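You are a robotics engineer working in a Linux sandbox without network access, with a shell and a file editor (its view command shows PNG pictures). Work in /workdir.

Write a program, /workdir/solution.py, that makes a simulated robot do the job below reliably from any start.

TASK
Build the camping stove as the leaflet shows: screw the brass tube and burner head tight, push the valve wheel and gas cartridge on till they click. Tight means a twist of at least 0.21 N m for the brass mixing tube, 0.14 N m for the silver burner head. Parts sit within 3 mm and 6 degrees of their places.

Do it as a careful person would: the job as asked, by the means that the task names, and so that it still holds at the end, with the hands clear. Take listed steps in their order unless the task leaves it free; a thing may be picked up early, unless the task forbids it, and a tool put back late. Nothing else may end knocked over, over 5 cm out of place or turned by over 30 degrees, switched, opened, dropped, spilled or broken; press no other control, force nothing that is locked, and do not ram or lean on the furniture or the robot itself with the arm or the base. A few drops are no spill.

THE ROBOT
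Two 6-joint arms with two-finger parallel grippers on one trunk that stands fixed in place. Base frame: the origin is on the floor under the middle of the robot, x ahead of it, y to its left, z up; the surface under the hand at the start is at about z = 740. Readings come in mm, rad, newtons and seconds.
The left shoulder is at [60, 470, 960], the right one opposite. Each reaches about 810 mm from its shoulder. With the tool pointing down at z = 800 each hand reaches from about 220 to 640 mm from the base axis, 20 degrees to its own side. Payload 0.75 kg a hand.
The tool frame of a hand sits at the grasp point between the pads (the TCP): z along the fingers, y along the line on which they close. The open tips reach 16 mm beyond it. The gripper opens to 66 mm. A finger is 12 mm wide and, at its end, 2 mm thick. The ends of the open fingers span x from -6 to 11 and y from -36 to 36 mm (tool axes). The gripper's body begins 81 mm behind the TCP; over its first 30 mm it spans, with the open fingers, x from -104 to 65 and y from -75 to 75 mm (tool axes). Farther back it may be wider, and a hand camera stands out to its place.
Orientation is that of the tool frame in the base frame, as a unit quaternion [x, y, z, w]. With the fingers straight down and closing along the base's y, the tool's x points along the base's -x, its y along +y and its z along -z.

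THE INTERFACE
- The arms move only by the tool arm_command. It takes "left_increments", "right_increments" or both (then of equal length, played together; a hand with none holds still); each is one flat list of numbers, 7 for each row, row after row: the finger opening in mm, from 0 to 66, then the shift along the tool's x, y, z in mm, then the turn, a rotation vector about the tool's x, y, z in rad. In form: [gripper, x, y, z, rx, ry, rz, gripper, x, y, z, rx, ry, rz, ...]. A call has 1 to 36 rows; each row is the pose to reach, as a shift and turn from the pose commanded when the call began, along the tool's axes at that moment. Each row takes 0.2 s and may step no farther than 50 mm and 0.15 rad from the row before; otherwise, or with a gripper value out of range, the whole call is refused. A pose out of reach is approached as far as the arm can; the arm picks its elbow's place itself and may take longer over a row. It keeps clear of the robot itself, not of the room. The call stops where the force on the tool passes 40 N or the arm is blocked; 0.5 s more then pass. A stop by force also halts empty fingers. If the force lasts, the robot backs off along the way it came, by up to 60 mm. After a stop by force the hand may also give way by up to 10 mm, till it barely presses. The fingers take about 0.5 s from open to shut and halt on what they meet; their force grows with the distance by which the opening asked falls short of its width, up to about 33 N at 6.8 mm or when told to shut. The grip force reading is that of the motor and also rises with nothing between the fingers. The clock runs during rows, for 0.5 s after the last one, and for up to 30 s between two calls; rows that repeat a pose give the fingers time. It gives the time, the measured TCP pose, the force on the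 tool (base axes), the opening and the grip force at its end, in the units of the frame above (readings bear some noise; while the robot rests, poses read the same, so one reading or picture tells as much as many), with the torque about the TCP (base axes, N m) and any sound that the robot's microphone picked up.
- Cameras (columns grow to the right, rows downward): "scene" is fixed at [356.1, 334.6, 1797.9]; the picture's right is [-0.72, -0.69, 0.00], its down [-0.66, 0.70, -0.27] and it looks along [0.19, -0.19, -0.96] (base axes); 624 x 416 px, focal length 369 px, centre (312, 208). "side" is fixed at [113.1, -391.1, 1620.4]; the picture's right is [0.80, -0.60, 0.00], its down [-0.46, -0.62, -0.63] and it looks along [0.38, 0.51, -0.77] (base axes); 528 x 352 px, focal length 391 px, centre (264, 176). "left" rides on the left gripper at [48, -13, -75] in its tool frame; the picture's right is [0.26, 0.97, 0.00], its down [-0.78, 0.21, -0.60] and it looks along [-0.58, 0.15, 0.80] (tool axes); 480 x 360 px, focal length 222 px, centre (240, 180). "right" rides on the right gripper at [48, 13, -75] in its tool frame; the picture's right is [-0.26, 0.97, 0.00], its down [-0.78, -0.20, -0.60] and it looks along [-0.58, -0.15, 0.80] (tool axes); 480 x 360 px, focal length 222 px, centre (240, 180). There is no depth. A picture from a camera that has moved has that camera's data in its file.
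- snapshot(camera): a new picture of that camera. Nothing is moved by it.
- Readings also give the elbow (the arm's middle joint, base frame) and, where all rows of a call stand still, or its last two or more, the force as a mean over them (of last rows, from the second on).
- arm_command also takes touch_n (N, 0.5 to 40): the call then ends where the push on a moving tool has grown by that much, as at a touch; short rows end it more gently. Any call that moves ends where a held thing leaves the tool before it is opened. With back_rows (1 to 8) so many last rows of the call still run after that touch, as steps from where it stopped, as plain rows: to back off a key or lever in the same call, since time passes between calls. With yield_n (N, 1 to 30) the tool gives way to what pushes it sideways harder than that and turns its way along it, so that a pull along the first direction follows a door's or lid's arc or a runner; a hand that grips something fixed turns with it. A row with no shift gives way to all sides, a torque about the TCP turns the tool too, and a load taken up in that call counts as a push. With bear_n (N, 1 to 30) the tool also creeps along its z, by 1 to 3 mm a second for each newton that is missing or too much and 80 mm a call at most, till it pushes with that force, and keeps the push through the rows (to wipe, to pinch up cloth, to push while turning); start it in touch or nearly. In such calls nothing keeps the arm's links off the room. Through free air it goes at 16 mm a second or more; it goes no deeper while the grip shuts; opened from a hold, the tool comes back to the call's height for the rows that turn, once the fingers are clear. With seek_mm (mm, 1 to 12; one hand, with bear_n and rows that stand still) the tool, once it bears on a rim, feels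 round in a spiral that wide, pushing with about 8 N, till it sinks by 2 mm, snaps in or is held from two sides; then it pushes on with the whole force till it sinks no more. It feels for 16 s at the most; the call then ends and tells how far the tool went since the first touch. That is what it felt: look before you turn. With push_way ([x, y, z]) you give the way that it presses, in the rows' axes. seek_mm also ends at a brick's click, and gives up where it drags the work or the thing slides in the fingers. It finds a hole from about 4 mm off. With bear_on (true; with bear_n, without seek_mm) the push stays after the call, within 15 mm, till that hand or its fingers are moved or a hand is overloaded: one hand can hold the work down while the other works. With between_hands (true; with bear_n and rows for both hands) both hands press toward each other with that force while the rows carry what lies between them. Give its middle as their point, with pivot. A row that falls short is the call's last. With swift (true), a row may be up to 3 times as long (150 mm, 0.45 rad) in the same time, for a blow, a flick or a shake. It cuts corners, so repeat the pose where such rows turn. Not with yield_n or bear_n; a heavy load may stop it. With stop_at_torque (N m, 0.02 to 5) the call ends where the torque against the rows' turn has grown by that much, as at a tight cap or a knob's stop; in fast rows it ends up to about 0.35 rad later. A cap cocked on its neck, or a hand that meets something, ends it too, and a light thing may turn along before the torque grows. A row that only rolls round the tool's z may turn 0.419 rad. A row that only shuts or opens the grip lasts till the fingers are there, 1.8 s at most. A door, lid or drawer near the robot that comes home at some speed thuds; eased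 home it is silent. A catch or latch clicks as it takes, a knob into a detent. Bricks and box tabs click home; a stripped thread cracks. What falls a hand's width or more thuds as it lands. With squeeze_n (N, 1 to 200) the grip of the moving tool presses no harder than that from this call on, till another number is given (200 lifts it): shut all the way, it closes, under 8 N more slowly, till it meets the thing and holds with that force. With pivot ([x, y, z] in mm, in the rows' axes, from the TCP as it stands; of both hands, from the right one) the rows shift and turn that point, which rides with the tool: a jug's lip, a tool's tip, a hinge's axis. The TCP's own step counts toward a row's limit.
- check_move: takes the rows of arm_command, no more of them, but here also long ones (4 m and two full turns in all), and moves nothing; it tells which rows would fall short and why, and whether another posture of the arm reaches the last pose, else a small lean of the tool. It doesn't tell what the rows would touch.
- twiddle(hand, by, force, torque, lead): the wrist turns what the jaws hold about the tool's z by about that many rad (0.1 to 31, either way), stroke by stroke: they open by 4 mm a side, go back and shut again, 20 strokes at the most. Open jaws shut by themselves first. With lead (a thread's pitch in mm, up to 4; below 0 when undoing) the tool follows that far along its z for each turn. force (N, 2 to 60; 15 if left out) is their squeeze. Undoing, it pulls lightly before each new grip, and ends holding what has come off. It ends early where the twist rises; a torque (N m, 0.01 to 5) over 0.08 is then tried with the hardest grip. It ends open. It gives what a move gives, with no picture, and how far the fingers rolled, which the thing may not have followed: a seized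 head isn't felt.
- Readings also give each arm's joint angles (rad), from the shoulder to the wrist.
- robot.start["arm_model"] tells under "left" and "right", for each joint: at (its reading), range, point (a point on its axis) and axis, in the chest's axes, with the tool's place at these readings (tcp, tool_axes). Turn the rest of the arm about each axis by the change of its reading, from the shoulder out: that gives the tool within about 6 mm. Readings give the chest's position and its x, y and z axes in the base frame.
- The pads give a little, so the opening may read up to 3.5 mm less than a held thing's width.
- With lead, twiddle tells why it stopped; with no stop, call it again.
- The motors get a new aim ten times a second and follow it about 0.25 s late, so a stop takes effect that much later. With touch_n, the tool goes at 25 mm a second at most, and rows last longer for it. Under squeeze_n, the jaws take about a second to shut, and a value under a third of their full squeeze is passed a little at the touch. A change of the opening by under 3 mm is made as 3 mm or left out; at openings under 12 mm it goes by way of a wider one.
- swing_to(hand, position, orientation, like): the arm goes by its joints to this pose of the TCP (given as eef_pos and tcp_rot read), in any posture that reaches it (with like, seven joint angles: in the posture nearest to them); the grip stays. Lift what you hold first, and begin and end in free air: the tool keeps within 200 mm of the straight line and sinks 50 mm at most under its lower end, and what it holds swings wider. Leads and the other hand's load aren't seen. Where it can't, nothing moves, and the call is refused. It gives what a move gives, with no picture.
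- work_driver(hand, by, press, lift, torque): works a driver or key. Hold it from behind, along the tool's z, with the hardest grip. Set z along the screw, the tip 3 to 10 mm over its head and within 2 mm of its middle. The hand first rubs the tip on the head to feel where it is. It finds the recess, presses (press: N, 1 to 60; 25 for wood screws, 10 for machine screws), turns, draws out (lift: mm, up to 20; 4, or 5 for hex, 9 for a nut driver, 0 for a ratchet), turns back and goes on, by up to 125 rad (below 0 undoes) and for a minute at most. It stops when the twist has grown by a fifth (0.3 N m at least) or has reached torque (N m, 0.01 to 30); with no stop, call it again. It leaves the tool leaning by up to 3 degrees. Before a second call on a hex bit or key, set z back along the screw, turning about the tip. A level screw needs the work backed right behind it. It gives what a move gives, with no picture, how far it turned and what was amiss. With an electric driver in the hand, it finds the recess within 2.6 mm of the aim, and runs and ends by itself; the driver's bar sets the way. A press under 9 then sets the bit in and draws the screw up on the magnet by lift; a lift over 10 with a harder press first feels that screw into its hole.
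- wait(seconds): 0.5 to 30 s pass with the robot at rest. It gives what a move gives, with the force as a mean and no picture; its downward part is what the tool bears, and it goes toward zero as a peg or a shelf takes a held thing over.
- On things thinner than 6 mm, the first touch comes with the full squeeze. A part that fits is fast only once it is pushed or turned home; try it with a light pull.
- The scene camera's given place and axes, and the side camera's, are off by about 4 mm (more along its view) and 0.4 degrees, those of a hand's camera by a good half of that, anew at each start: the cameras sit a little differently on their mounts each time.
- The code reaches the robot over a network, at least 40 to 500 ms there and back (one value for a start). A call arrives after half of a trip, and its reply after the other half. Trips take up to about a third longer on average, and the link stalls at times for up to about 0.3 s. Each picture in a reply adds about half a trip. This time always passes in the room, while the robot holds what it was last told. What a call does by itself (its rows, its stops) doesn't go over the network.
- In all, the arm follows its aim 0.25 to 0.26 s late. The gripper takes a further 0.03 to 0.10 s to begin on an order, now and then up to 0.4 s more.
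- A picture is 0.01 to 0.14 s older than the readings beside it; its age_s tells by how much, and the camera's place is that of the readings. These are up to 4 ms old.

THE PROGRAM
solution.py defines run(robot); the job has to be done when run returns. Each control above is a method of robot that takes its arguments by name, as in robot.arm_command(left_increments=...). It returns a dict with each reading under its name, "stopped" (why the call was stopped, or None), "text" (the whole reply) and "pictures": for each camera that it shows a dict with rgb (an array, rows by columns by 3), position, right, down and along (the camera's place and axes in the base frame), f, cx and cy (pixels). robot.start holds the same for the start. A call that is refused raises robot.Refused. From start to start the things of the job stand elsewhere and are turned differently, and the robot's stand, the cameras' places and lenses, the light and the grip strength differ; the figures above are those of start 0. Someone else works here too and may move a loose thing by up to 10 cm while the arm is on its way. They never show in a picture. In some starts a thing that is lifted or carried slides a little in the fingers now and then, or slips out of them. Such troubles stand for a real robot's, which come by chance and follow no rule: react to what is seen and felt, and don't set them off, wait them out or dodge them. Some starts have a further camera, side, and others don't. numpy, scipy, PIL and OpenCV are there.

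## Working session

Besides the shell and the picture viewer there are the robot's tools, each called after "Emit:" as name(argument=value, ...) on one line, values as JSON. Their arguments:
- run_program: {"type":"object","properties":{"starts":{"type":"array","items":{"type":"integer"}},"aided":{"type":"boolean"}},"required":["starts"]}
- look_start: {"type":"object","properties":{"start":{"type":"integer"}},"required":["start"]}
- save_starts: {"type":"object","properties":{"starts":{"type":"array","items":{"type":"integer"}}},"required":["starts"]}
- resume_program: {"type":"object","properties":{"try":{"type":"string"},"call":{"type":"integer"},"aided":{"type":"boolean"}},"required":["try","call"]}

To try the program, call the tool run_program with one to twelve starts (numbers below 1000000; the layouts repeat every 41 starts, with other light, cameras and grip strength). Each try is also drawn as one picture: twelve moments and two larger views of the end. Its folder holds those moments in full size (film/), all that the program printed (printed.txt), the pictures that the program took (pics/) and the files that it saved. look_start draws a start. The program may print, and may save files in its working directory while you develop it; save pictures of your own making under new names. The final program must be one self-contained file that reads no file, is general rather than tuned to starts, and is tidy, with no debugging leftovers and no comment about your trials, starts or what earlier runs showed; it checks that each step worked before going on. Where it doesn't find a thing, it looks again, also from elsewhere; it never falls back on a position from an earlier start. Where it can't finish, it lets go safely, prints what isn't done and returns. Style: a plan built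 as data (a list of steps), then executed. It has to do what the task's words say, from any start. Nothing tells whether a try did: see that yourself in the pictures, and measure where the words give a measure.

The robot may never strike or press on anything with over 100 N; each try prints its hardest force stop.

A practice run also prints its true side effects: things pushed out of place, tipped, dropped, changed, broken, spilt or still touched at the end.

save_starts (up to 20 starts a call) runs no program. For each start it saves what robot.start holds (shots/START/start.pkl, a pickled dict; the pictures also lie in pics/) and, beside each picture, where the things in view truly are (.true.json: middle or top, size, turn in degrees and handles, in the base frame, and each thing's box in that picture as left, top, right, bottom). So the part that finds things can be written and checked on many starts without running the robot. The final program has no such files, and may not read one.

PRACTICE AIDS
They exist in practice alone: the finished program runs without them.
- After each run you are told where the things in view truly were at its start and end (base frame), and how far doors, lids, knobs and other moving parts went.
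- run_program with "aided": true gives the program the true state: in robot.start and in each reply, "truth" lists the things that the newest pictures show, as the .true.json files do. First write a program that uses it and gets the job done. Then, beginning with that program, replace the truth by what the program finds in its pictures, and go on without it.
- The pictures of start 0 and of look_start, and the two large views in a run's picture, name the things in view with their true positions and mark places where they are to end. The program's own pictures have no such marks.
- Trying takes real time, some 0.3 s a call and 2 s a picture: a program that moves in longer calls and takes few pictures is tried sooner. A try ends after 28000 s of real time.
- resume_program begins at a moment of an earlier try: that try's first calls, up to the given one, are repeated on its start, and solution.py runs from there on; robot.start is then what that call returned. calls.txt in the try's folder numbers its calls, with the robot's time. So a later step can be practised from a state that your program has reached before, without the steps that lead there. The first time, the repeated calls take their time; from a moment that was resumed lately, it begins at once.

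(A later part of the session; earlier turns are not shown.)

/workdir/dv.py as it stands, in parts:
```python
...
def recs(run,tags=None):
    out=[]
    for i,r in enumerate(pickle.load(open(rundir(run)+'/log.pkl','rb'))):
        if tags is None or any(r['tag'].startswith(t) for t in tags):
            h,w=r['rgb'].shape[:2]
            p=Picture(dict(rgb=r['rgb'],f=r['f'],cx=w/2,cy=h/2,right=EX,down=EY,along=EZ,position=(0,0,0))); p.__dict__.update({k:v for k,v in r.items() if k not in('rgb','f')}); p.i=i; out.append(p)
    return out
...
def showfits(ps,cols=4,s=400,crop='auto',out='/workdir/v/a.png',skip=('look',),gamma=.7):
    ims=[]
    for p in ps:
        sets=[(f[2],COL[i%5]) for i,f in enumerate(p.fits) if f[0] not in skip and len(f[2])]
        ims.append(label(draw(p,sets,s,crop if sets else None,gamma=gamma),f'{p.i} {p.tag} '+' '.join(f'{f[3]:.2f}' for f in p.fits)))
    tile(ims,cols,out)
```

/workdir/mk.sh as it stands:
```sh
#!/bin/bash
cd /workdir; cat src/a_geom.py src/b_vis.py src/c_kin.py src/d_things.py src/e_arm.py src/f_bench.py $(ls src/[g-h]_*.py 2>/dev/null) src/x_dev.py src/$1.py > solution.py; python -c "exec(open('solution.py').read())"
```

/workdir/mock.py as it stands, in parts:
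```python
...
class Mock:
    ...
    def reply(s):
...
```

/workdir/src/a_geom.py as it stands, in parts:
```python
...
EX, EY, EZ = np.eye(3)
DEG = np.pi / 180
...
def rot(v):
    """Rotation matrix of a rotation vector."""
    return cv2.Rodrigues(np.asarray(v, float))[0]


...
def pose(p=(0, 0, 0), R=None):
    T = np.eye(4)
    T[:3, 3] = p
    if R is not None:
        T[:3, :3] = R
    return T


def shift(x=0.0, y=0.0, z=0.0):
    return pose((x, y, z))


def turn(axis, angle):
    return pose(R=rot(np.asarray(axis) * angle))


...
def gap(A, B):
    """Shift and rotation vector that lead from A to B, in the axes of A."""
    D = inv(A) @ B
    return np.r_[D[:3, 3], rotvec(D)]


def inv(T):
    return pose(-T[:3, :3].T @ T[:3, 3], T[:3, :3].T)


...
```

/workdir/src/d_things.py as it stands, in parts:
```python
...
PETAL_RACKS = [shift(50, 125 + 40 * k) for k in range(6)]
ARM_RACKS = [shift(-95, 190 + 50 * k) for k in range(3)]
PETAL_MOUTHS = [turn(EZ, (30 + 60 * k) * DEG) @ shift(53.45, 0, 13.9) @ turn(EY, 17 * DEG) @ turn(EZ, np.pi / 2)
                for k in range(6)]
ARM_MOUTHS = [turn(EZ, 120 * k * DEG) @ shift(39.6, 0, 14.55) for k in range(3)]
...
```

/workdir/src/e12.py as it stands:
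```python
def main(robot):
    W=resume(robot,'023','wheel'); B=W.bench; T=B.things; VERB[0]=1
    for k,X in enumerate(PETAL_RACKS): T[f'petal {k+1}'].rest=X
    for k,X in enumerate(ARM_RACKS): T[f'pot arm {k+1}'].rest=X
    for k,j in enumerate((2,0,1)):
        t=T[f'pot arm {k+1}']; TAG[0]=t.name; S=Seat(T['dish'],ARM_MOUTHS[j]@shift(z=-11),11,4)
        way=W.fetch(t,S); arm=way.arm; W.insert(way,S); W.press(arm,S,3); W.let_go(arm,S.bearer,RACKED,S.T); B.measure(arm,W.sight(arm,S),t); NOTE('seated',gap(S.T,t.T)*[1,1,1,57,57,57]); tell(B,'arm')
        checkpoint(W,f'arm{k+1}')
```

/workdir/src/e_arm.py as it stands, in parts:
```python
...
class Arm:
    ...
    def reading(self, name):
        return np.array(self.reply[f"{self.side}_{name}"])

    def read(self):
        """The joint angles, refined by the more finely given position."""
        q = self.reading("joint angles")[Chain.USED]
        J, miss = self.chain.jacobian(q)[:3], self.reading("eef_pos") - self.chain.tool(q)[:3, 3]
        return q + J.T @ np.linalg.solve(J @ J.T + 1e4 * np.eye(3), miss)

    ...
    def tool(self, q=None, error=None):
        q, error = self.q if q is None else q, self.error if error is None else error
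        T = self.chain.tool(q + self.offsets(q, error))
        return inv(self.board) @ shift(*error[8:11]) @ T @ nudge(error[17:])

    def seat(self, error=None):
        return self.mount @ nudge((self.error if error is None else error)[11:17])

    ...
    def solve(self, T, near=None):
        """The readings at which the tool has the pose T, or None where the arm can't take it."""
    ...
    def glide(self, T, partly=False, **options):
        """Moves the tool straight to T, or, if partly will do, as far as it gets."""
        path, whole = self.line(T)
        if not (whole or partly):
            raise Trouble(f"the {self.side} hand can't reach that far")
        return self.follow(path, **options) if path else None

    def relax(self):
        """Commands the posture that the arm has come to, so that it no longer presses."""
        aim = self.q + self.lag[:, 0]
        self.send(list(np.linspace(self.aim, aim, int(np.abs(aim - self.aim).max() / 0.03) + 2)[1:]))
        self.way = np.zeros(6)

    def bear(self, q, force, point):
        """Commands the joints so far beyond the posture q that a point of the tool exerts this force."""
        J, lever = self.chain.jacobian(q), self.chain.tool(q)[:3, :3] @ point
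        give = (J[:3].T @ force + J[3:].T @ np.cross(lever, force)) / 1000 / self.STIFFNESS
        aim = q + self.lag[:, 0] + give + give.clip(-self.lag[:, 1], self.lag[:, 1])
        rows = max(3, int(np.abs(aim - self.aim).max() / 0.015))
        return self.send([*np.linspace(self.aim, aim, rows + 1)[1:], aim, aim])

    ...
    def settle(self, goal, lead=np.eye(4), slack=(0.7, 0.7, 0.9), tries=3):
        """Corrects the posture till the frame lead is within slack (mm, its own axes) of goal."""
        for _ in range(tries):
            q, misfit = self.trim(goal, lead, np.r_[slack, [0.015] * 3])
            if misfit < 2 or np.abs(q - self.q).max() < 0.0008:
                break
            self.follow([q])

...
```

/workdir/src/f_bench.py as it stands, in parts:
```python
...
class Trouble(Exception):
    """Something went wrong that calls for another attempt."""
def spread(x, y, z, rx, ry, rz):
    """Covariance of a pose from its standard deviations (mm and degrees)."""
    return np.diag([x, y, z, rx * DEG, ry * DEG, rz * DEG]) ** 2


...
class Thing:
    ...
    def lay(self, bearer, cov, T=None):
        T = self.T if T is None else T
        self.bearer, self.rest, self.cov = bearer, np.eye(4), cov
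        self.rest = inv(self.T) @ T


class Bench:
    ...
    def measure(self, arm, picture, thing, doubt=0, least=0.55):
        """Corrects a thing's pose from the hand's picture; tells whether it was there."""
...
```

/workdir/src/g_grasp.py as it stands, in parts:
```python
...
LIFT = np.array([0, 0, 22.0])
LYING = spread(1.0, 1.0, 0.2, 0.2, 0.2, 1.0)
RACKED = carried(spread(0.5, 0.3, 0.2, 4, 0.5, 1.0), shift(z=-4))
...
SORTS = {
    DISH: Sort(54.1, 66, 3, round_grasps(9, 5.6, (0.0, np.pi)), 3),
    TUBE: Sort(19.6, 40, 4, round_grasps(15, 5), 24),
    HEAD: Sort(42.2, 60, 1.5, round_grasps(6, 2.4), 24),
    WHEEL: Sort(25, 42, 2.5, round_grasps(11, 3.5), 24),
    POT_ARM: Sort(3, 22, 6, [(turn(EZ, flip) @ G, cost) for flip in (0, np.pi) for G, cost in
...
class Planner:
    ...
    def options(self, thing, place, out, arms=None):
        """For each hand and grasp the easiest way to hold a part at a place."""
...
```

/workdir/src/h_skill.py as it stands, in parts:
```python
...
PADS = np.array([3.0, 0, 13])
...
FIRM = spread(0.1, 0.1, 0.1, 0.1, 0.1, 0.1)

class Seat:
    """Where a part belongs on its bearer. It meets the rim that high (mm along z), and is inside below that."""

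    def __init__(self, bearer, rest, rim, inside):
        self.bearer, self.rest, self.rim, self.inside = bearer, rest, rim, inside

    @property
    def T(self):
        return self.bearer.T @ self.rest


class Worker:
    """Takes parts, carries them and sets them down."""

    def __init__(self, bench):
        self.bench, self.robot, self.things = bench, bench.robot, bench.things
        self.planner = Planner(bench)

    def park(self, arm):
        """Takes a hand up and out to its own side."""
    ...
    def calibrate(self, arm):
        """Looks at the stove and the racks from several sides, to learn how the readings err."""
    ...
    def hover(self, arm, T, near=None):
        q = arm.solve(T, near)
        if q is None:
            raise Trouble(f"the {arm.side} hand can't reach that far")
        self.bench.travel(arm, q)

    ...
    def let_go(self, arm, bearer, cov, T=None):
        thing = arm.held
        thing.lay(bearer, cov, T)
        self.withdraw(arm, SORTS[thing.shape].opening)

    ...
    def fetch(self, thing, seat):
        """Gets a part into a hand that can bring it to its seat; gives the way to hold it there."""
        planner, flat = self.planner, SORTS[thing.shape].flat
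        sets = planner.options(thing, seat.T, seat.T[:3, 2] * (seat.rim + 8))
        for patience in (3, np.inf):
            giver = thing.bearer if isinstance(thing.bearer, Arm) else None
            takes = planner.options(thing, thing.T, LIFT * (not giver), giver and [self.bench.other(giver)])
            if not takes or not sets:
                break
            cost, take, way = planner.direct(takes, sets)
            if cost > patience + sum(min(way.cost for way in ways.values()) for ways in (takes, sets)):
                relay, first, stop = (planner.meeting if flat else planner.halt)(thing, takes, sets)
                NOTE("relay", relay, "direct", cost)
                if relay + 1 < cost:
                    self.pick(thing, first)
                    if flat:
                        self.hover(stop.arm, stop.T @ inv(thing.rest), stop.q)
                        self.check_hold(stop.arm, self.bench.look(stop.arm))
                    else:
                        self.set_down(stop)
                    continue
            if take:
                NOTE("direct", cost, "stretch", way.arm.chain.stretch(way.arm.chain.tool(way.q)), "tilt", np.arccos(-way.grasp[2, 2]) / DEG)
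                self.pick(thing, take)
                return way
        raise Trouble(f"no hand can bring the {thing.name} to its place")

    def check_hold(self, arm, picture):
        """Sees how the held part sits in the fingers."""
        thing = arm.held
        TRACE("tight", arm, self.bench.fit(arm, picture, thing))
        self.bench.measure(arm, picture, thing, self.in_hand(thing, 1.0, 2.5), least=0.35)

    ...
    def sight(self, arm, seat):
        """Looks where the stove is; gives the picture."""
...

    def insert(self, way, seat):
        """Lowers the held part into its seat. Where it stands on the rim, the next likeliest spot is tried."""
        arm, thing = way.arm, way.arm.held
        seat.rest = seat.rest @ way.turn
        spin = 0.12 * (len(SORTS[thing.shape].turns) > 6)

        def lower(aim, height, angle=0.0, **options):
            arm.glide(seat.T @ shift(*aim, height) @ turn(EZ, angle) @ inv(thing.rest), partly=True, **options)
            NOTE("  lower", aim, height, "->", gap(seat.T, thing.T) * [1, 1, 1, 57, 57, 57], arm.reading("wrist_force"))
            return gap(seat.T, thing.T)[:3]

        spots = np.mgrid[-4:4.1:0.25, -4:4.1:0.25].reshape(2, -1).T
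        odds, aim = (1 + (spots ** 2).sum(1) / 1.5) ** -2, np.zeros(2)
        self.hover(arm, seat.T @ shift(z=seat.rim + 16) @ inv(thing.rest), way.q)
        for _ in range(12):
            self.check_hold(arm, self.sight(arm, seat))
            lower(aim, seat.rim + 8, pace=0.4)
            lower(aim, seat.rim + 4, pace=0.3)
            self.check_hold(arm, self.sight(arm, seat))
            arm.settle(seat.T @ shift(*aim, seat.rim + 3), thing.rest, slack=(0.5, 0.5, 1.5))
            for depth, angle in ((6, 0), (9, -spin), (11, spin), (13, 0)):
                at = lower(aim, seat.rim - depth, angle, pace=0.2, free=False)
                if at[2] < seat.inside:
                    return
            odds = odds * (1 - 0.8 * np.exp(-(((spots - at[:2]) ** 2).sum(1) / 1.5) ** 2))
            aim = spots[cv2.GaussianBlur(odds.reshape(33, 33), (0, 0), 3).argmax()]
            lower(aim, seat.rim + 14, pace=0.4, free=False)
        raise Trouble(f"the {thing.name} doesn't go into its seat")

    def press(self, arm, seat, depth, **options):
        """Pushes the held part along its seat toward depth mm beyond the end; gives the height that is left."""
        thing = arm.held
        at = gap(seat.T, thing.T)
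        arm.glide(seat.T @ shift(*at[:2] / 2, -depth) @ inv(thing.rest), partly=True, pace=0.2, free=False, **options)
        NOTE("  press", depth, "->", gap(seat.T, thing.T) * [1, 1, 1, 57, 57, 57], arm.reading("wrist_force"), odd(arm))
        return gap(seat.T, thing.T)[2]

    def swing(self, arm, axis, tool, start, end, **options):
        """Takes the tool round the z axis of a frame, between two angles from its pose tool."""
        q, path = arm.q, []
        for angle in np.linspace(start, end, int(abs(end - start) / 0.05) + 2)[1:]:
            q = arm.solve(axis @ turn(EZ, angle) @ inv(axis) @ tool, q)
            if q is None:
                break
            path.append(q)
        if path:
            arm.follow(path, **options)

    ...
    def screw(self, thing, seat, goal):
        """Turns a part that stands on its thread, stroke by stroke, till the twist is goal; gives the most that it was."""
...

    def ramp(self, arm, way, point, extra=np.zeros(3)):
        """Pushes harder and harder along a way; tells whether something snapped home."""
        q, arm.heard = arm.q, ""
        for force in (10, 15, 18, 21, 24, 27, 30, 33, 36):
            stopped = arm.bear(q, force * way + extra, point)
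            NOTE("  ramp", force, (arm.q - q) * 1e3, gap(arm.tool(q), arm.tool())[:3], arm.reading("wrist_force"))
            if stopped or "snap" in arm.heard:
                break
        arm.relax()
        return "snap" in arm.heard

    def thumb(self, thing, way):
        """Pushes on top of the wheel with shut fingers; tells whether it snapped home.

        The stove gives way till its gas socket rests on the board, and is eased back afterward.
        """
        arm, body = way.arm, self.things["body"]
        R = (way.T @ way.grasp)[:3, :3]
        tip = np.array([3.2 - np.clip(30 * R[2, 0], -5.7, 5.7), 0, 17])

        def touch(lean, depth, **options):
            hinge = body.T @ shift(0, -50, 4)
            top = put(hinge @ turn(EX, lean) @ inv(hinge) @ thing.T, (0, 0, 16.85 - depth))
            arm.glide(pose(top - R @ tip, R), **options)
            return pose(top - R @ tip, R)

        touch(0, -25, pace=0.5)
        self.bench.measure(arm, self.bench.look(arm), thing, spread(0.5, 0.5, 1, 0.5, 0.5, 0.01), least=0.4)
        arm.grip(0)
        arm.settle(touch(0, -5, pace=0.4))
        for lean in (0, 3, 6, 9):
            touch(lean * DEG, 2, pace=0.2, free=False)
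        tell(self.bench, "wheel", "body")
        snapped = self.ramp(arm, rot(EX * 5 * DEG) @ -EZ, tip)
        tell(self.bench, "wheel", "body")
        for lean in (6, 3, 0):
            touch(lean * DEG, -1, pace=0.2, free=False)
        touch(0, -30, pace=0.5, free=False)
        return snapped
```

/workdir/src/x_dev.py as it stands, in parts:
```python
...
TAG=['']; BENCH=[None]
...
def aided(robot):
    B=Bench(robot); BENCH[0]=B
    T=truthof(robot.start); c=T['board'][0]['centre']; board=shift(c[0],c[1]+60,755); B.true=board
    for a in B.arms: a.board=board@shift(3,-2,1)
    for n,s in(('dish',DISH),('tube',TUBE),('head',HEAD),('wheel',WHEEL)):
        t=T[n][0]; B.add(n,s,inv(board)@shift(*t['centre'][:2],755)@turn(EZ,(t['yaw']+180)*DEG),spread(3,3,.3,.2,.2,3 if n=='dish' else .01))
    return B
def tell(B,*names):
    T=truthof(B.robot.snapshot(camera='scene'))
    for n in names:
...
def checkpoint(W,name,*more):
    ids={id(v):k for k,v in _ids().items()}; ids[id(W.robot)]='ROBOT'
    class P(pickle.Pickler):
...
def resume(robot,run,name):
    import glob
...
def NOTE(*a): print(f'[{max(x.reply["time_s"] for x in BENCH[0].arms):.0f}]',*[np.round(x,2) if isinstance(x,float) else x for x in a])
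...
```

Emit:
resume_program(try="023_start15", call=469, aided=true)

```text
start 15: the program ran to its end; ended at 1138 s after 81 calls; force stops 0; side effects: none; picture: runs/024_start15/film.png
truly, at the start (base frame, mm): black slotted dish middle [431.0, -276.0, 763.0], turned -152.0 degrees; steel pot arm middle [324.0, 439.0, 789.0], turned 0.0 degrees; steel pot arm middle [324.0, 389.0, 789.0], turned 0.0 degrees; steel pot arm middle [324.0, 339.0, 789.0], turned 0.0 degrees; gold wind petal middle [458.0, 474.0, 784.0], turned 0.0 degrees; gold wind petal middle [458.0, 434.0, 784.0], turned 0.0 degrees; gold wind petal middle [458.0, 394.0, 784.0], turned 0.0 degrees; gold wind petal middle [458.0, 354.0, 784.0], turned 0.0 degrees; gold wind petal middle [458.0, 314.0, 784.0], turned 0.0 degrees; gold wind petal middle [458.0, 274.0, 784.0], turned 0.0 degrees; brass mixing tube middle [352.0, -150.0, 772.0], turned -23.0 degrees; silver burner head middle [319.0, 68.0, 762.0], turned 174.0 degrees; black valve wheel middle [431.0, -70.0, 763.0], turned 19.0 degrees; blue gas cartridge middle [523.0, -83.0, 787.0], turned -180.0 degrees; stove board middle [408.0, 90.0, 753.0], turned -90.0 degrees; orange stove body middle [408.0, 116.0, 786.0], turned -90.0 degrees
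truly, at the end (base frame, mm): black slotted dish middle [408.0, 150.0, 801.0], turned 150.0 degrees; steel pot arm middle [365.0, 126.0, 831.0], turned -150.0 degrees; steel pot arm middle [408.0, 200.0, 831.0], turned 90.0 degrees; steel pot arm middle [450.0, 126.0, 831.0], turned -30.0 degrees; gold wind petal middle [458.0, 472.0, 784.0], turned 0.0 degrees; gold wind petal middle [458.0, 432.0, 784.0], turned 0.0 degrees; gold wind petal middle [458.0, 392.0, 784.0], turned 0.0 degrees; gold wind petal middle [458.0, 352.0, 784.0], turned 0.0 degrees; gold wind petal middle [458.0, 312.0, 784.0], turned 0.0 degrees; gold wind petal middle [458.0, 272.0, 784.0], turned 0.0 degrees; brass mixing tube middle [408.0, 150.0, 823.0], turned -26.0 degrees; silver burner head middle [408.0, 150.0, 838.0], turned 170.0 degrees; black valve wheel middle [408.0, 56.0, 816.0], turned 29.0 degrees; blue gas cartridge middle [523.0, -84.0, 787.0], turned -180.0 degrees; orange stove body middle [408.0, 117.0, 786.0], turned -90.0 degrees; stove board middle [408.0, 90.0, 753.0], turned -90.0 degrees
-0.12] [ 2.9 -2.2 12.4] []
  l look n159 sup0.79 z0.7 [-0.02  0.2  -0.15  0.06  0.    0.  ]
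  l body n724 sup0.72 z0.3 [-0.09  0.08 -0.12  0.01  0.01 -0.02]
  l dish n642 sup0.70 z0.6 [ 0.01  0.01 -0.07  0.03 -0.08  0.02]
  l pot arm 2 n104 sup0.71 z0.9 [-0.26  0.   -0.02  0.08 -0.3   0.29]
[1086] seated [-0.26  0.   -0.02  0.08 -0.3   0.29]
   truth arm [-84. 287.  34.] yaw 0.0 tilt 5 [ 0. 68.]
   truth arm [ 0. 50. 76.] yaw 90.0 tilt 0 [ 42. 110.]
   truth arm [ 42. -24.  76.] yaw -30.0 tilt 0 [ 42. 110.]
CHECKPOINT arm2 call 524
[1086] direct 0.1 stretch 476.99 tilt 0.0
  l look n278 sup0.70 z0.7 [0.05 0.04 0.11 0.02 0.06 0.03]
  l pot arm 3 n119 sup0.83 z1.4 [-0.06  0.23  0.    5.06 -0.07 -0.23]
  l look n287 sup0.72 z0.6 [-0.07  0.   -0.15  0.01  0.04  0.02]
  l look n310 sup0.75 z0.7 [-0.01  0.12  0.01 -0.    0.03 -0.02]
[1107] pick left pot arm 3 gap 1.9 off [ 0.11  0.21  0.16  0.14  0.12 -0.17]
  l look n55 sup0.83 z0.7 [-0.06  0.06 -0.01 -0.02 -0.06 -0.03]
  l body n890 sup0.67 z0.9 [ 0.18 -0.01  0.05  0.14  0.05 -0.15]
  l dish n565 sup0.66 z0.5 [-0.01  0.    0.01  0.    0.08  0.02]
  l tight n71 sup0.84 z0.3 [-0.05  0.05  0.06 -0.01  0.02 -0.03]
  l pot arm 3 n71 sup0.83 z0.2 [-0.05  0.05  0.12 -0.01  0.01 -0.04]
[1122]   lower [0. 0.] 19 -> [-1.02 -0.73 18.3  -0.2   0.15  0.23] [ 1.3 -1.3  4.8]
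[1124]   lower [0. 0.] 15 -> [-0.94 -0.42 14.81 -0.15  0.07  0.3 ] [ 1.7 -1.7  4.7]
  l look n48 sup0.85 z0.2 [ 0.04  0.01 -0.01 -0.01 -0.   -0.01]
  l body n824 sup0.65 z0.6 [ 0.02  0.11  0.03  0.09 -0.05  0.01]
  l dish n513 sup0.65 z0.3 [-0.01 -0.01 -0.    0.03  0.02  0.01]
  l tight n71 sup0.82 z0.5 [-0.27 -0.09  0.01 -0.08  0.23  0.03]
  l pot arm 3 n73 sup0.82 z0.5 [-0.54 -0.18 -0.01 -0.15  0.48  0.05]
[1128]   lower [0. 0.] 5 -> [ 0.    0.06  4.91 -0.01 -0.09  0.15] [ 1.7 -1.1  4.2]
[1129]   lower [0. 0.] 2 -> [-0.87 -0.69  1.69 -0.09  0.15 -0.04] [-0.5  1.9  3.2]
[1131]   press 3 -> [-1.18 -0.11  0.42  0.24  0.11 -0.12] [-2.   0.3  9.9] []
  l look n94 sup0.82 z0.6 [-0.02  0.01 -0.11 -0.01 -0.04 -0.02]
  l body n1055 sup0.65 z0.8 [-0.05 -0.1  -0.17 -0.04  0.11 -0.03]
  l dish n704 sup0.63 z0.8 [ 0.   -0.   -0.06  0.11 -0.   -0.05]
  l pot arm 3 n125 sup0.69 z1.1 [-0.41  0.12 -0.02  0.14 -0.28 -0.22]
[1137] seated [-0.41  0.12 -0.02  0.14 -0.28 -0.22]
   truth arm [-43. -24.  76.] yaw -150.0 tilt 0 [ 42. 110.]
   truth arm [ 0. 50. 76.] yaw 90.0 tilt 0 [ 42. 110.]
   truth arm [ 42. -24.  76.] yaw -30.0 tilt 0 [ 42. 110.]
CHECKPOINT arm3 call 550
```

```bash
cd /workdir; python - <<'E'
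open('src/e12.py','w').write('''def main(robot):
    W=resume(robot,'024','arm3'); B=W.bench; T=B.things; VERB[0]=1
    for k,j in enumerate((3,2,1,0,4,5)):
        t=T[f'petal {k+1}']; TAG[0]=t.name; S=Seat(T['dish'],PETAL_MOUTHS[j]@shift(z=-10.8),11,4)
        way=W.fetch(t,S); arm=way.arm; W.insert(way,S); W.press(arm,S,3); W.let_go(arm,S.bearer,RACKED,S.T); B.measure(arm,W.sight(arm,S),t); NOTE('seated',gap(S.T,t.T)*[1,1,1,57,57,57])
        checkpoint(W,f'petal{k+1}')
    tell(B,'petal','arm')
''')
E
./mk.sh e12
```

```text
(no output)
```

Emit:
resume_program(try="024_start15", call=550, aided=true)

```text
start 15: the program ran to its end; ended at 1433 s after 151 calls; force stops 0; side effects: none; picture: runs/025_start15/film.png
truly, at the start (base frame, mm): black slotted dish middle [431.0, -276.0, 763.0], turned -152.0 degrees; steel pot arm middle [324.0, 439.0, 789.0], turned 0.0 degrees; steel pot arm middle [324.0, 389.0, 789.0], turned 0.0 degrees; steel pot arm middle [324.0, 339.0, 789.0], turned 0.0 degrees; gold wind petal middle [458.0, 474.0, 784.0], turned 0.0 degrees; gold wind petal middle [458.0, 434.0, 784.0], turned 0.0 degrees; gold wind petal middle [458.0, 394.0, 784.0], turned 0.0 degrees; gold wind petal middle [458.0, 354.0, 784.0], turned 0.0 degrees; gold wind petal middle [458.0, 314.0, 784.0], turned 0.0 degrees; gold wind petal middle [458.0, 274.0, 784.0], turned 0.0 degrees; brass mixing tube middle [352.0, -150.0, 772.0], turned -23.0 degrees; silver burner head middle [319.0, 68.0, 762.0], turned 174.0 degrees; black valve wheel middle [431.0, -70.0, 763.0], turned 19.0 degrees; blue gas cartridge middle [523.0, -83.0, 787.0], turned -180.0 degrees; stove board middle [408.0, 90.0, 753.0], turned -90.0 degrees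; orange stove body middle [408.0, 116.0, 786.0], turned -90.0 degrees
truly, at the end (base frame, mm): black slotted dish middle [408.0, 150.0, 801.0], turned 150.0 degrees; steel pot arm middle [366.0, 125.0, 831.0], turned -150.0 degrees; steel pot arm middle [408.0, 199.0, 831.0], turned 90.0 degrees; steel pot arm middle [451.0, 125.0, 831.0], turned -29.0 degrees; gold wind petal middle [439.0, 203.0, 825.0], turned -30.0 degrees; gold wind petal middle [469.0, 150.0, 825.0], turned -90.0 degrees; gold wind petal middle [378.0, 202.0, 825.0], turned 30.0 degrees; gold wind petal middle [348.0, 150.0, 825.0], turned -90.0 degrees; gold wind petal middle [379.0, 97.0, 825.0], turned -30.0 degrees; gold wind petal middle [439.0, 97.0, 825.0], turned -150.0 degrees; brass mixing tube middle [408.0, 150.0, 823.0], turned -26.0 degrees; silver burner head middle [408.0, 150.0, 838.0], turned 170.0 degrees; black valve wheel middle [409.0, 56.0, 816.0], turned 29.0 degrees; blue gas cartridge middle [523.0, -84.0, 787.0], turned -180.0 degrees; orange stove body middle [409.0, 116.0, 786.0], turned -90.0 degrees; stove board middle [408.0, 90.0, 753.0], turned -90.0 degrees
0.3 [ 0.01  0.04 -0.01  0.01 -0.03  0.01]
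  l petal 5 n96 sup0.81 z1.6 [ 0.33 -0.52  0.05 -5.44  0.09 -0.25]
[1388] seated [ 0.33 -0.52  0.05 -5.41  0.08 -0.25]
CHECKPOINT petal5 call 677
[1388] direct 0.02 stretch 477.13 tilt 0.0
  l look n248 sup0.74 z0.7 [-0.04  0.17 -0.09 -0.03  0.03 -0.03]
  l petal 6 n90 sup0.84 z1.5 [0.16 0.35 0.01 5.65 0.12 0.17]
  l look n235 sup0.76 z0.6 [-0.13  0.08 -0.04 -0.    0.02 -0.02]
  l look n202 sup0.74 z0.6 [ 0.08  0.02 -0.14  0.    0.01  0.01]
[1408] pick left petal 6 gap 0.7 off [-0.67  0.11  0.21  0.02 -0.28 -0.03]
  l look n204 sup0.63 z0.7 [ 0.07 -0.13 -0.1   0.02  0.03 -0.02]
  l body n1020 sup0.66 z1.9 [ 0.86  0.26 -0.3   0.04 -0.22 -0.04]
  l dish n732 sup0.67 z0.9 [-0.09 -0.03 -0.06 -0.02  0.09 -0.  ]
  l tight n51 sup0.61 z0.8 [ 0.47 -0.14  0.02 -0.11 -0.44 -0.02]
  l petal 6 n51 sup0.72 z1.5 [ 0.87 -0.52  0.05 -0.49 -0.97 -0.16]
[1417]   lower [0. 0.] 19 -> [ 1.27 -0.14 19.31 -0.16 -0.41  0.33] [-9.2  6.7  1.4]
[1418]   lower [0. 0.] 15 -> [ 0.43  1.22 15.45  0.1  -0.05 -0.34] [ 3.6 -1.6  4.1]
  l look n202 sup0.64 z0.2 [ 0.07  0.    0.02 -0.01 -0.   -0.  ]
  l body n933 sup0.63 z0.8 [ 0.01  0.15  0.11  0.07 -0.11 -0.01]
  l dish n641 sup0.64 z0.8 [-0.1  -0.   -0.06  0.    0.09 -0.01]
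  l tight n51 sup0.77 z0.5 [ 0.07  0.08  0.1   0.11 -0.06 -0.02]
  l petal 6 n51 sup0.77 z0.5 [ 0.12  0.14  0.15  0.17 -0.09 -0.03]
[1423]   lower [0. 0.] 5 -> [ 0.77 -0.24  8.85  0.11 -0.13 -0.11] [-1.9  1.3  9.3]
[1424]   lower [0. 0.] 2 -> [ 0.74 -0.52  2.79 -0.04 -0.09 -0.08] [ 2.  -0.9  4.8]
[1426]   press 3 -> [ 0.36 -0.19  1.37 -0.11 -0.04 -0.06] [-0.4  1.1 10.8] []
  l look n242 sup0.65 z0.5 [ 0.01 -0.03 -0.14 -0.    0.02 -0.01]
  l body n1268 sup0.59 z0.9 [ 0.12  0.1  -0.1   0.13  0.04 -0.03]
  l dish n942 sup0.56 z1.1 [-0.14  0.02  0.02  0.03  0.12 -0.01]
  l petal 6 n104 sup0.78 z1.4 [ 0.07 -0.48  0.01 -5.58  0.06  0.07]
[1431] seated [ 0.07 -0.48  0.01 -5.55  0.06  0.07]
CHECKPOINT petal6 call 700
   truth petal [31. 53. 70.] yaw -30.0 tilt 23 [43. 97.]
   truth petal [61.  0. 70.] yaw -90.0 tilt 23 [42. 97.]
   truth petal [-30.  52.  70.] yaw 30.0 tilt 23 [43. 97.]
   truth petal [-60.   0.  70.] yaw -90.0 tilt 23 [43. 97.]
   truth petal [-29. -53.  70.] yaw -30.0 tilt 23 [43. 97.]
   truth petal [ 31. -53.  70.] yaw -150.0 tilt 23 [43. 97.]
   truth arm [-42. -25.  76.] yaw -150.0 tilt 0 [ 42. 110.]
   truth arm [ 0. 49. 76.] yaw 90.0 tilt 0 [ 42. 110.]
   truth arm [ 43. -25.  76.] yaw -29.0 tilt 0 [ 42. 110.]
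```

```bash
cd /workdir; grep "seated\|press\|direct\|relay" runs/025_start15/printed.txt | cut -c1-150; python - <<'E'
s=open('src/h_skill.py').read()
s=s.replace("""        self.hover(arm, seat.T @ shift(z=seat.rim + 16) @ inv(thing.rest), way.q)
""","""        self.hover(arm, pose(LIFT * (1 - seat.T[2, 2])) @ seat.T @ shift(z=seat.rim + 16) @ inv(thing.rest), way.q)
""")
s=s.replace("""sets = planner.options(thing, seat.T, seat.T[:3, 2] * (seat.rim + 8))""","""sets = planner.options(thing, seat.T, seat.T[:3, 2] * (seat.rim + 8) + LIFT * (1 - seat.T[2, 2]))""")
open('src/h_skill.py','w').write(s)
open('src/e12.py','w').write('''def main(robot):
    W=resume(robot,'025','petal6'); B=W.bench; T=B.things; VERB[0]=1
    t=T['cartridge']; TAG[0]=t.name; S=Seat(T['body'],shift(0,-112.3,33.3)@turn(EX,np.pi/2),8.6,4)
    way=W.fetch(t,S); arm=way.arm; tell(B,'cartridge','body','board')
    checkpoint(W,'cart',S,way)
    W.insert(way,S); tell(B,'cartridge','body','board'); W.press(arm,S,3); tell(B,'cartridge','body','board')
    q=arm.q
    for f in (4,8,12,16,20,24,28,32):
        st=arm.bear(q,f*EY-3*EZ,t.rest[:3,3]*0+PADS); NOTE(f,(arm.aim-arm.q-arm.lag[:,0])*1e3,gap(S.T,t.T)*[1,1,1,57,57,57],arm.reading('wrist_force')); tell(B,'cartridge','body','board')
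        if st or 'snap' in arm.heard and f>0 and arm.reply.get('heard'): break
    arm.relax(); W.let_go(arm,T['body'],LYING,S.T); tell(B,'cartridge','body','board')
''')
E
./mk.sh e12
```

```text
[1137] direct 1.45 stretch 582.58 tilt 20.0
[1183]   press 3 -> [-0.02 -0.18  1.27  0.38  0.14 -0.05] [ 5.8 -8.4 -2.6] []
[1190] seated [-0.1  -0.56  0.01 -5.42 -0.11 -0.03]
[1190] direct 0.03 stretch 525.82 tilt 0.0
[1243]   press 3 -> [ 0.93 -0.65  1.59  0.07 -0.35 -0.  ] [ 3.9 -9.2 12.7] []
[1248] seated [0.02 0.42 0.01 5.09 0.01 0.26]
[1248] direct 0.07 stretch 377.15 tilt 10.0
[1292]   press 3 -> [ 1.59  1.06  1.25  0.2  -0.19  0.34] [-11.9  11.3  10.2] []
[1298] seated [-0.18  0.38  0.    4.9  -0.14  0.48]
[1298] direct 0.11 stretch 359.74 tilt 10.0
[1335]   press 3 -> [ 1.17 -0.97  0.79 -0.03 -0.24  0.04] [-10.3   9.8  10.5] []
[1340] seated [-0.27 -0.5  -0.   -5.44 -0.33  0.11]
[1340] direct 0.32 stretch 560.9 tilt 10.0
[1382]   press 3 -> [ 0.49 -0.05  1.43  0.14 -0.01  0.16] [ 19.4 -12.4  -0.7] []
[1388] seated [ 0.33 -0.52  0.05 -5.41  0.08 -0.25]
[1388] direct 0.02 stretch 477.13 tilt 0.0
[1426]   press 3 -> [ 0.36 -0.19  1.37 -0.11 -0.04 -0.06] [-0.4  1.1 10.8] []
[1431] seated [ 0.07 -0.48  0.01 -5.55  0.06  0.07]
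```

Emit:
resume_program(try="025_start15", call=700, aided=true)

```text
start 15: the program ran to its end; ended at 1507 s after 38 calls; force stops 0; side effects: none; picture: runs/026_start15/film.png
truly, at the start (base frame, mm): black slotted dish middle [431.0, -276.0, 763.0], turned -152.0 degrees; steel pot arm middle [324.0, 439.0, 789.0], turned 0.0 degrees; steel pot arm middle [324.0, 389.0, 789.0], turned 0.0 degrees; steel pot arm middle [324.0, 339.0, 789.0], turned 0.0 degrees; gold wind petal middle [458.0, 474.0, 784.0], turned 0.0 degrees; gold wind petal middle [458.0, 434.0, 784.0], turned 0.0 degrees; gold wind petal middle [458.0, 394.0, 784.0], turned 0.0 degrees; gold wind petal middle [458.0, 354.0, 784.0], turned 0.0 degrees; gold wind petal middle [458.0, 314.0, 784.0], turned 0.0 degrees; gold wind petal middle [458.0, 274.0, 784.0], turned 0.0 degrees; brass mixing tube middle [352.0, -150.0, 772.0], turned -23.0 degrees; silver burner head middle [319.0, 68.0, 762.0], turned 174.0 degrees; black valve wheel middle [431.0, -70.0, 763.0], turned 19.0 degrees; blue gas cartridge middle [523.0, -83.0, 787.0], turned -180.0 degrees; stove board middle [408.0, 90.0, 753.0], turned -90.0 degrees; orange stove body middle [408.0, 116.0, 786.0], turned -90.0 degrees
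truly, at the end (base frame, mm): black slotted dish middle [408.0, 150.0, 801.0], turned 150.0 degrees; steel pot arm middle [363.0, 124.0, 830.0], turned -150.0 degrees; steel pot arm middle [406.0, 200.0, 831.0], turned 90.0 degrees; steel pot arm middle [451.0, 126.0, 831.0], turned -30.0 degrees; gold wind petal middle [438.0, 203.0, 825.0], turned -30.0 degrees; gold wind petal middle [469.0, 151.0, 825.0], turned -90.0 degrees; gold wind petal middle [378.0, 203.0, 825.0], turned 30.0 degrees; gold wind petal middle [347.0, 150.0, 825.0], turned -90.0 degrees; gold wind petal middle [379.0, 97.0, 825.0], turned -29.0 degrees; gold wind petal middle [438.0, 97.0, 825.0], turned -150.0 degrees; brass mixing tube middle [408.0, 150.0, 823.0], turned -26.0 degrees; silver burner head middle [408.0, 150.0, 838.0], turned 170.0 degrees; black valve wheel middle [408.0, 56.0, 816.0], turned 29.0 degrees; blue gas cartridge middle [411.0, -56.0, 788.0], turned 5.0 degrees; stove board middle [408.0, 90.0, 753.0], turned -90.0 degrees; orange stove body middle [408.0, 117.0, 786.0], turned -90.0 degrees
.19 -0.24  0.09  0.1 ]
   truth cartridge [ 113. -237.   41.] yaw -90.0 tilt 89 [ 7. 74.]
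   truth body [  1. -34.  31.] yaw -90.0 tilt 0 [ 0. 63.]
   truth board [  0. -60.  -2.] yaw -90.0 tilt 0 [-15.  12.]
CHECKPOINT cart call 713
  r look n192 sup0.81 z0.7 [ 0.15 -0.14 -0.07 -0.01  0.04 -0.04]
  r body n796 sup0.69 z2.1 [ 0.14  1.08  0.61 -0.05 -0.05 -0.03]
  r tight n110 sup0.79 z3.5 [ 1.98  0.96 -0.34  0.2  -0.96  0.23]
  r cartridge n110 sup0.81 z2.6 [ 1.87  1.   -1.19  0.2  -0.89  0.24]
[1469]   lower [0. 0.] 16.6 -> [-0.16 -2.02 17.49 -0.37  0.08 -0.05] [ -9.4 -10.1   1.3]
[1470]   lower [0. 0.] 12.6 -> [-0.5  -1.68 15.09 -0.33  0.2  -0.19] [ -8.1 -10.6   1.9]
  r look n198 sup0.79 z0.4 [ 0.09  0.04 -0.05 -0.01 -0.01  0.01]
  r body n700 sup0.66 z1.6 [ 0.22 -0.12  0.17 -0.19 -0.19 -0.  ]
  r tight n110 sup0.81 z1.7 [ 0.09  0.01 -0.72 -0.01 -0.06  0.06]
  r cartridge n111 sup0.84 z1.1 [ 0.27  0.03 -1.38 -0.02 -0.17  0.03]
[1476]   lower [0. 0.] 2.6 -> [-2.27  0.09  7.67  0.49  0.63 -0.44] [-12.3 -16.6   4.7]
[1480]   lower [0. 0.] -0.4 -> [-2.03  0.06  6.14  1.63  0.59 -6.36] [-13.  -16.7   4.5]
[1489]   lower [0. 0.] -2.4 -> [-4.27 -2.51  3.53 -0.31  0.7   6.45] [ 5.3  5.2 -3.3]
   truth cartridge [   4. -209.   33.] yaw 1.0 tilt 90 [-2. 68.]
   truth body [  1. -34.  32.] yaw -89.0 tilt 0 [ 0. 63.]
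   truth board [  0. -60.  -2.] yaw -90.0 tilt 0 [-15.  12.]
[1495]   press 3 -> [-4.57 -2.53  2.71  0.9   0.68  0.3 ] [-10.  -12.4   4.3] []
   truth cartridge [   6. -208.   34.] yaw 95.0 tilt 91 [ 0. 67.]
   truth body [  2. -34.  34.] yaw -90.0 tilt 3 [ 0. 68.]
   truth board [  0. -60.  -2.] yaw -90.0 tilt 0 [-15.  12.]
[1498] 4 [ 34.92   6.62  -0.86  21.62 -15.5   19.13] [-4.21 -1.82  2.23  1.18  0.31 -0.03] [-1.  -9.5  5.4]
   truth cartridge [   6. -208.   34.] yaw 91.0 tilt 91 [ 0. 67.]
   truth body [  2. -33.  33.] yaw -90.0 tilt 2 [ 0. 67.]
   truth board [  0. -60.  -2.] yaw -90.0 tilt 0 [-15.  12.]
  !! call 732 arm_command t=1499.7 ['heard: snap'] {'heard': 'snap'}
[1500] 8 [ 64.83   1.33  -8.68  27.66 -26.94  30.89] [-2.58 -0.67 -0.6   0.74 -0.55 -0.67] [ -1.7 -17.4   4.4]
   truth cartridge [   4. -205.   34.] yaw 131.0 tilt 91 [ 0. 67.]
   truth body [  1. -33.  33.] yaw -90.0 tilt 2 [ 0. 67.]
   truth board [  0. -60.  -2.] yaw -90.0 tilt 0 [-15.  12.]
   truth cartridge [   3. -206.   33.] yaw 5.0 tilt 90 [-1. 66.]
   truth body [  0. -33.  31.] yaw -90.0 tilt 0 [ 0. 63.]
   truth board [  0. -60.  -2.] yaw -90.0 tilt 0 [-15.  12.]
```

```bash
cd /workdir; head -22 runs/026_start15/printed.txt | cut -c1-150; python - <<'E'
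exec(open('dv.py').read())
ps=recs('026',['cart'])
showfits(ps,3,480,crop=None)
E
```

```text
[1431] direct 0.48 stretch 478.22 tilt 75.0
  r look n322 sup0.79 z0.5 [-0.01  0.01  0.02  0.03  0.02 -0.06]
  r cartridge n115 sup0.87 z1.2 [ 1.   -0.21  0.4  -0.04  0.31  0.  ]
  r look n302 sup0.68 z1.2 [-0.25 -0.07  0.22 -0.   -0.04 -0.01]
  r cartridge n109 sup0.82 z0.4 [-0.03 -0.39  0.23 -0.02 -0.09 -0.  ]
  r look n284 sup0.69 z0.6 [-0.09 -0.07  0.05 -0.01  0.04 -0.02]
  r cartridge n114 sup0.78 z0.5 [ 0.05 -0.36 -0.17  0.04 -0.14 -0.  ]
[1457] pick right cartridge gap 63.6 off [-0.64  0.25  0.19 -0.24  0.09  0.1 ]
   truth cartridge [ 113. -237.   41.] yaw -90.0 tilt 89 [ 7. 74.]
   truth body [  1. -34.  31.] yaw -90.0 tilt 0 [ 0. 63.]
   truth board [  0. -60.  -2.] yaw -90.0 tilt 0 [-15.  12.]
CHECKPOINT cart call 713
  r look n192 sup0.81 z0.7 [ 0.15 -0.14 -0.07 -0.01  0.04 -0.04]
  r body n796 sup0.69 z2.1 [ 0.14  1.08  0.61 -0.05 -0.05 -0.03]
  r tight n110 sup0.79 z3.5 [ 1.98  0.96 -0.34  0.2  -0.96  0.23]
  r cartridge n110 sup0.81 z2.6 [ 1.87  1.   -1.19  0.2  -0.89  0.24]
[1469]   lower [0. 0.] 16.6 -> [-0.16 -2.02 17.49 -0.37  0.08 -0.05] [ -9.4 -10.1   1.3]
[1470]   lower [0. 0.] 12.6 -> [-0.5  -1.68 15.09 -0.33  0.2  -0.19] [ -8.1 -10.6   1.9]
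  r look n198 sup0.79 z0.4 [ 0.09  0.04 -0.05 -0.01 -0.01  0.01]
  r body n700 sup0.66 z1.6 [ 0.22 -0.12  0.17 -0.19 -0.19 -0.  ]
  r tight n110 sup0.81 z1.7 [ 0.09  0.01 -0.72 -0.01 -0.06  0.06]
  r cartridge n111 sup0.84 z1.1 [ 0.27  0.03 -1.38 -0.02 -0.17  0.03]
```

View /workdir/v/a.png

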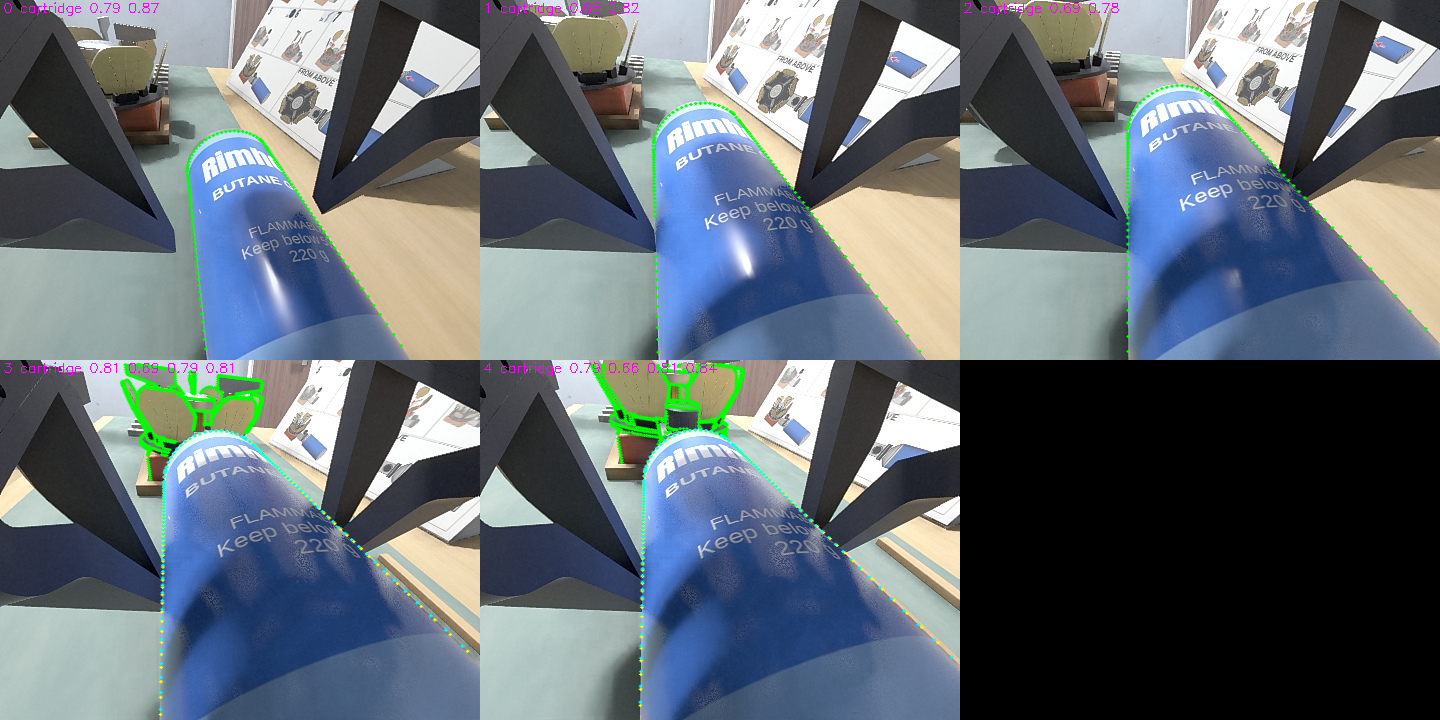

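```bash
cd /workdir
python - <<'E'
s=open('src/h_skill.py').read()
a=s.index("    def insert(self"); b=s.index("    def swing(self")
new='''    def toward(self, arm, seat, aim, height, angle=0.0, **options):
        """Brings the held part to a spot beside its seat's axis; gives where it is then."""
        thing = arm.held
        arm.glide(seat.T @ shift(*aim, height) @ turn(EZ, angle) @ inv(thing.rest), partly=True, **options)
        NOTE("  toward", aim, height, "->", gap(seat.T, thing.T) * [1, 1, 1, 57, 57, 57], arm.reading("wrist_force"))
        return gap(seat.T, thing.T)[:3]

    def push(self, arm, seat, force, extra=(0, 0, 0)):
        """Pushes the held part along its seat's axis with a force; gives where it is then."""
        thing = arm.held
        at = gap(seat.T, thing.T)
        q = arm.solve(seat.T @ shift(*at[:2] / 2, at[2] - 1) @ inv(thing.rest), arm.q)
        arm.bear(arm.q if q is None else q, extra - force * seat.T[:3, 2], thing.rest[:3, 3])
        NOTE("  push", force, "->", gap(seat.T, thing.T) * [1, 1, 1, 57, 57, 57], arm.reading("wrist_force"))
        return gap(seat.T, thing.T)[:3]

    def insert(self, way, seat):
        """Leads the held part into its seat. Where it stands on the rim, the next likeliest spot is tried."""
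        arm, thing = way.arm, way.arm.held
        seat.rest = seat.rest @ way.turn
        spots = np.mgrid[-4:4.1:0.25, -4:4.1:0.25].reshape(2, -1).T
        odds, aim = (1 + (spots ** 2).sum(1) / 1.5) ** -2, np.zeros(2)
        self.hover(arm, pose(seat.lift) @ seat.T @ shift(z=seat.rim + 16) @ inv(thing.rest), way.q)
        for _ in range(10):
            self.check_hold(arm, self.sight(arm, seat))
            self.toward(arm, seat, aim, seat.rim + 8, pace=0.4)
            self.toward(arm, seat, aim, seat.rim + 4, pace=0.3)
            self.check_hold(arm, self.sight(arm, seat))
            arm.settle(seat.T @ shift(*aim, seat.rim + 3), thing.rest, slack=(0.5, 0.5, 1.5))
            for kind, amount, angle in seat.coaxing:
                if kind == "depth":
                    at = self.toward(arm, seat, aim, seat.rim - amount, angle, pace=0.2, free=False)
                else:
                    at = self.push(arm, seat, amount)
                if at[2] < seat.inside:
                    return
            odds = odds * (1 - 0.8 * np.exp(-(((spots - at[:2]) ** 2).sum(1) / 1.5) ** 2))
            aim = spots[cv2.GaussianBlur(odds.reshape(33, 33), (0, 0), 3).argmax()]
            arm.relax()
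            self.toward(arm, seat, aim, seat.rim + 14, pace=0.4, free=False)
        raise Trouble(f"the {thing.name} doesn't go into its seat")

'''
s=s[:a]+new+s[b:]
a=s.index("class Seat:"); b=s.index("class Worker")
s=s[:a]+'''STRAIGHT = [("depth", 6, 0), ("depth", 9, 0), ("force", 7, 0)]
TURNING = [("depth", 6, 0), ("depth", 9, -0.12), ("depth", 10, 0.12), ("depth", 10, 0), ("force", 14, 0)]
LEVEL = [("depth", 3, 0), ("force", 2, 0), ("force", 4, 0), ("force", 6, 0)]


class Seat:
    """Where a part belongs on its bearer. It meets the rim that high (mm along z), and is inside below that.

    coaxing lists the moves that lead it over the rim: to a depth (with a turn), or with a force.
    """

    def __init__(self, bearer, rest, rim, inside, coaxing):
        self.bearer, self.rest, self.rim, self.inside, self.coaxing = bearer, rest, rim, inside, coaxing
        self.lift = LIFT * (1 - self.T[2, 2])

    @property
    def T(self):
        return self.bearer.T @ self.rest


'''+s[b:]
s=s.replace("seat.T[:3, 2] * (seat.rim + 8) + LIFT * (1 - seat.T[2, 2]))","seat.T[:3, 2] * (seat.rim + 8) + seat.lift)")
a=s.index("    def ramp(self"); b=s.index("    def thumb(self")
s=s[:a]+s[b:]
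s=s.replace('''        tell(self.bench, "wheel", "body")
        snapped = self.ramp(arm, rot(EX * 5 * DEG) @ -EZ, tip)
        tell(self.bench, "wheel", "body")
''','''        q, arm.heard = arm.q, ""
        for force in range(12, 37, 3):
            stopped = arm.bear(q, rot(EX * 5 * DEG) @ -EZ * force, tip)
            NOTE("  thumb", force, gap(arm.tool(q), arm.tool())[:3], arm.reading("wrist_force"))
            if stopped or "snap" in arm.heard:
                break
        arm.relax()
''').replace("        return snapped\n","        return \"snap\" in arm.heard\n")
open('src/h_skill.py','w').write(s)
open('src/i_plan.py','w').write('''

# ---------------------------------------------------------------- the job
class Builder(Worker):
    """The ways in which a part that has been led into its seat is brought home."""

    def lay_in(self, way, seat):
        arm, thing = way.arm, way.arm.held
        self.push(arm, seat, 5)
        self.let_go(arm, seat.bearer, SORTS[thing.shape].doubt, seat.T)
        self.bench.measure(arm, self.sight(arm, seat), thing)
        NOTE("seated", gap(seat.T, thing.T) * [1, 1, 1, 57, 57, 57])

    def screw_on(self, way, seat, thread, twist):
        arm, thing = way.arm, way.arm.held
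        self.push(arm, seat, 5)
        self.let_go(arm, seat.bearer, spread(0.3, 0.3, 1, 0.3, 0.3, 0.01), seat.T @ shift(z=thread))
        NOTE("most", self.screw(thing, seat, twist))
        thing.lay(seat.bearer, FIRM, seat.T)

    def click_on(self, way, seat):
        arm, thing = way.arm, way.arm.held
        self.toward(arm, seat, (0, 0), -1, pace=0.2, free=False)
        self.let_go(arm, seat.bearer, FIRM, seat.T)
        NOTE("snapped", self.thumb(thing, way))

    def plug_in(self, way, seat):
        arm = way.arm
        arm.heard = ""
        for force in (3, 5, 7, 9, 11, 13, 16, 19, 22, 25, 28):
            self.push(arm, seat, force, -EZ * (2 + force / 6))
            tell(self.bench, "cartridge", "body")
            if "snap" in arm.heard or arm.reply["stopped"]:
                break
        self.let_go(arm, seat.bearer, FIRM, seat.T)


# Each step: the part, what bears it, its seat (pose, rim, inside, coaxing), and how it is brought home.
PLAN = [
    ("dish", "body", (shift(z=38.44) @ turn(EZ, np.pi / 2), 10.8, 2.5, STRAIGHT), Builder.lay_in, {}),
    ("tube", "body", (shift(z=50.44), 12.3, 6.5, TURNING), Builder.screw_on, dict(thread=3.7, twist=0.26)),
    ("head", "body", (shift(z=76.4), 9, 6.9, TURNING), Builder.screw_on, dict(thread=5.5, twist=0.28)),
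    ("wheel", "body", (shift(0, -94.1, 52.6), 9.9, 6, TURNING), Builder.click_on, {}),
    *[(f"pot arm {k + 1}", "dish", (ARM_MOUTHS[j] @ shift(z=-11), 11, 4, STRAIGHT), Builder.lay_in, {})
      for k, j in enumerate((2, 0, 1))],
    *[(f"petal {k + 1}", "dish", (PETAL_MOUTHS[j] @ shift(z=-10), 10, 3.5, STRAIGHT), Builder.lay_in, {})
      for k, j in enumerate((3, 2, 1, 0, 4, 5))],
    ("cartridge", "body", (shift(0, -112.6, 33) @ turn(EX, np.pi / 2), 8.4, 5.5, LEVEL), Builder.plug_in, {}),
]
''')
open('src/e13.py','w').write('''def steps(W,first=0,last=99):
    T=W.things
    for name,bearer,seat,finish,options in PLAN[first:last]:
        TAG[0]=name; NOTE('STEP',name); S=Seat(T[bearer],*seat); way=W.fetch(T[name],S); W.insert(way,S); finish(W,way,S,**options)
        checkpoint(W,name.replace(' ',''))
def main(robot):
    B=aided(robot); L,R=B.arms; W=Builder(B); T=B.things; VERB[0]=0
    W.calibrate(R); W.calibrate(L)
    for x in T.values(): x.landmark=x.name=='board'
    for k,X in enumerate(PETAL_RACKS): T[f'petal {k+1}'].rest=X
    for k,X in enumerate(ARM_RACKS): T[f'pot arm {k+1}'].rest=X
    checkpoint(W,'cal'); steps(W)
    tell(B,'petal','arm','cartridge','body')
''')
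s=open('src/e13.py').read()
open('src/e12.py','w').write(s[:s.index('def main')]+'''def main(robot):
    W=resume(robot,'025','petal6'); W.__class__=Builder; B=W.bench; T=B.things; VERB[0]=1
    steps(W,13); tell(B,'petal','arm','cartridge','body')
''')
E
sed -i 's/\[g-h\]_/[g-k]_/' mk.sh; sed -i 's/\[a-i\]_/[a-k]_/' dv.py; ./mk.sh e12
```

```text
(no output)
```

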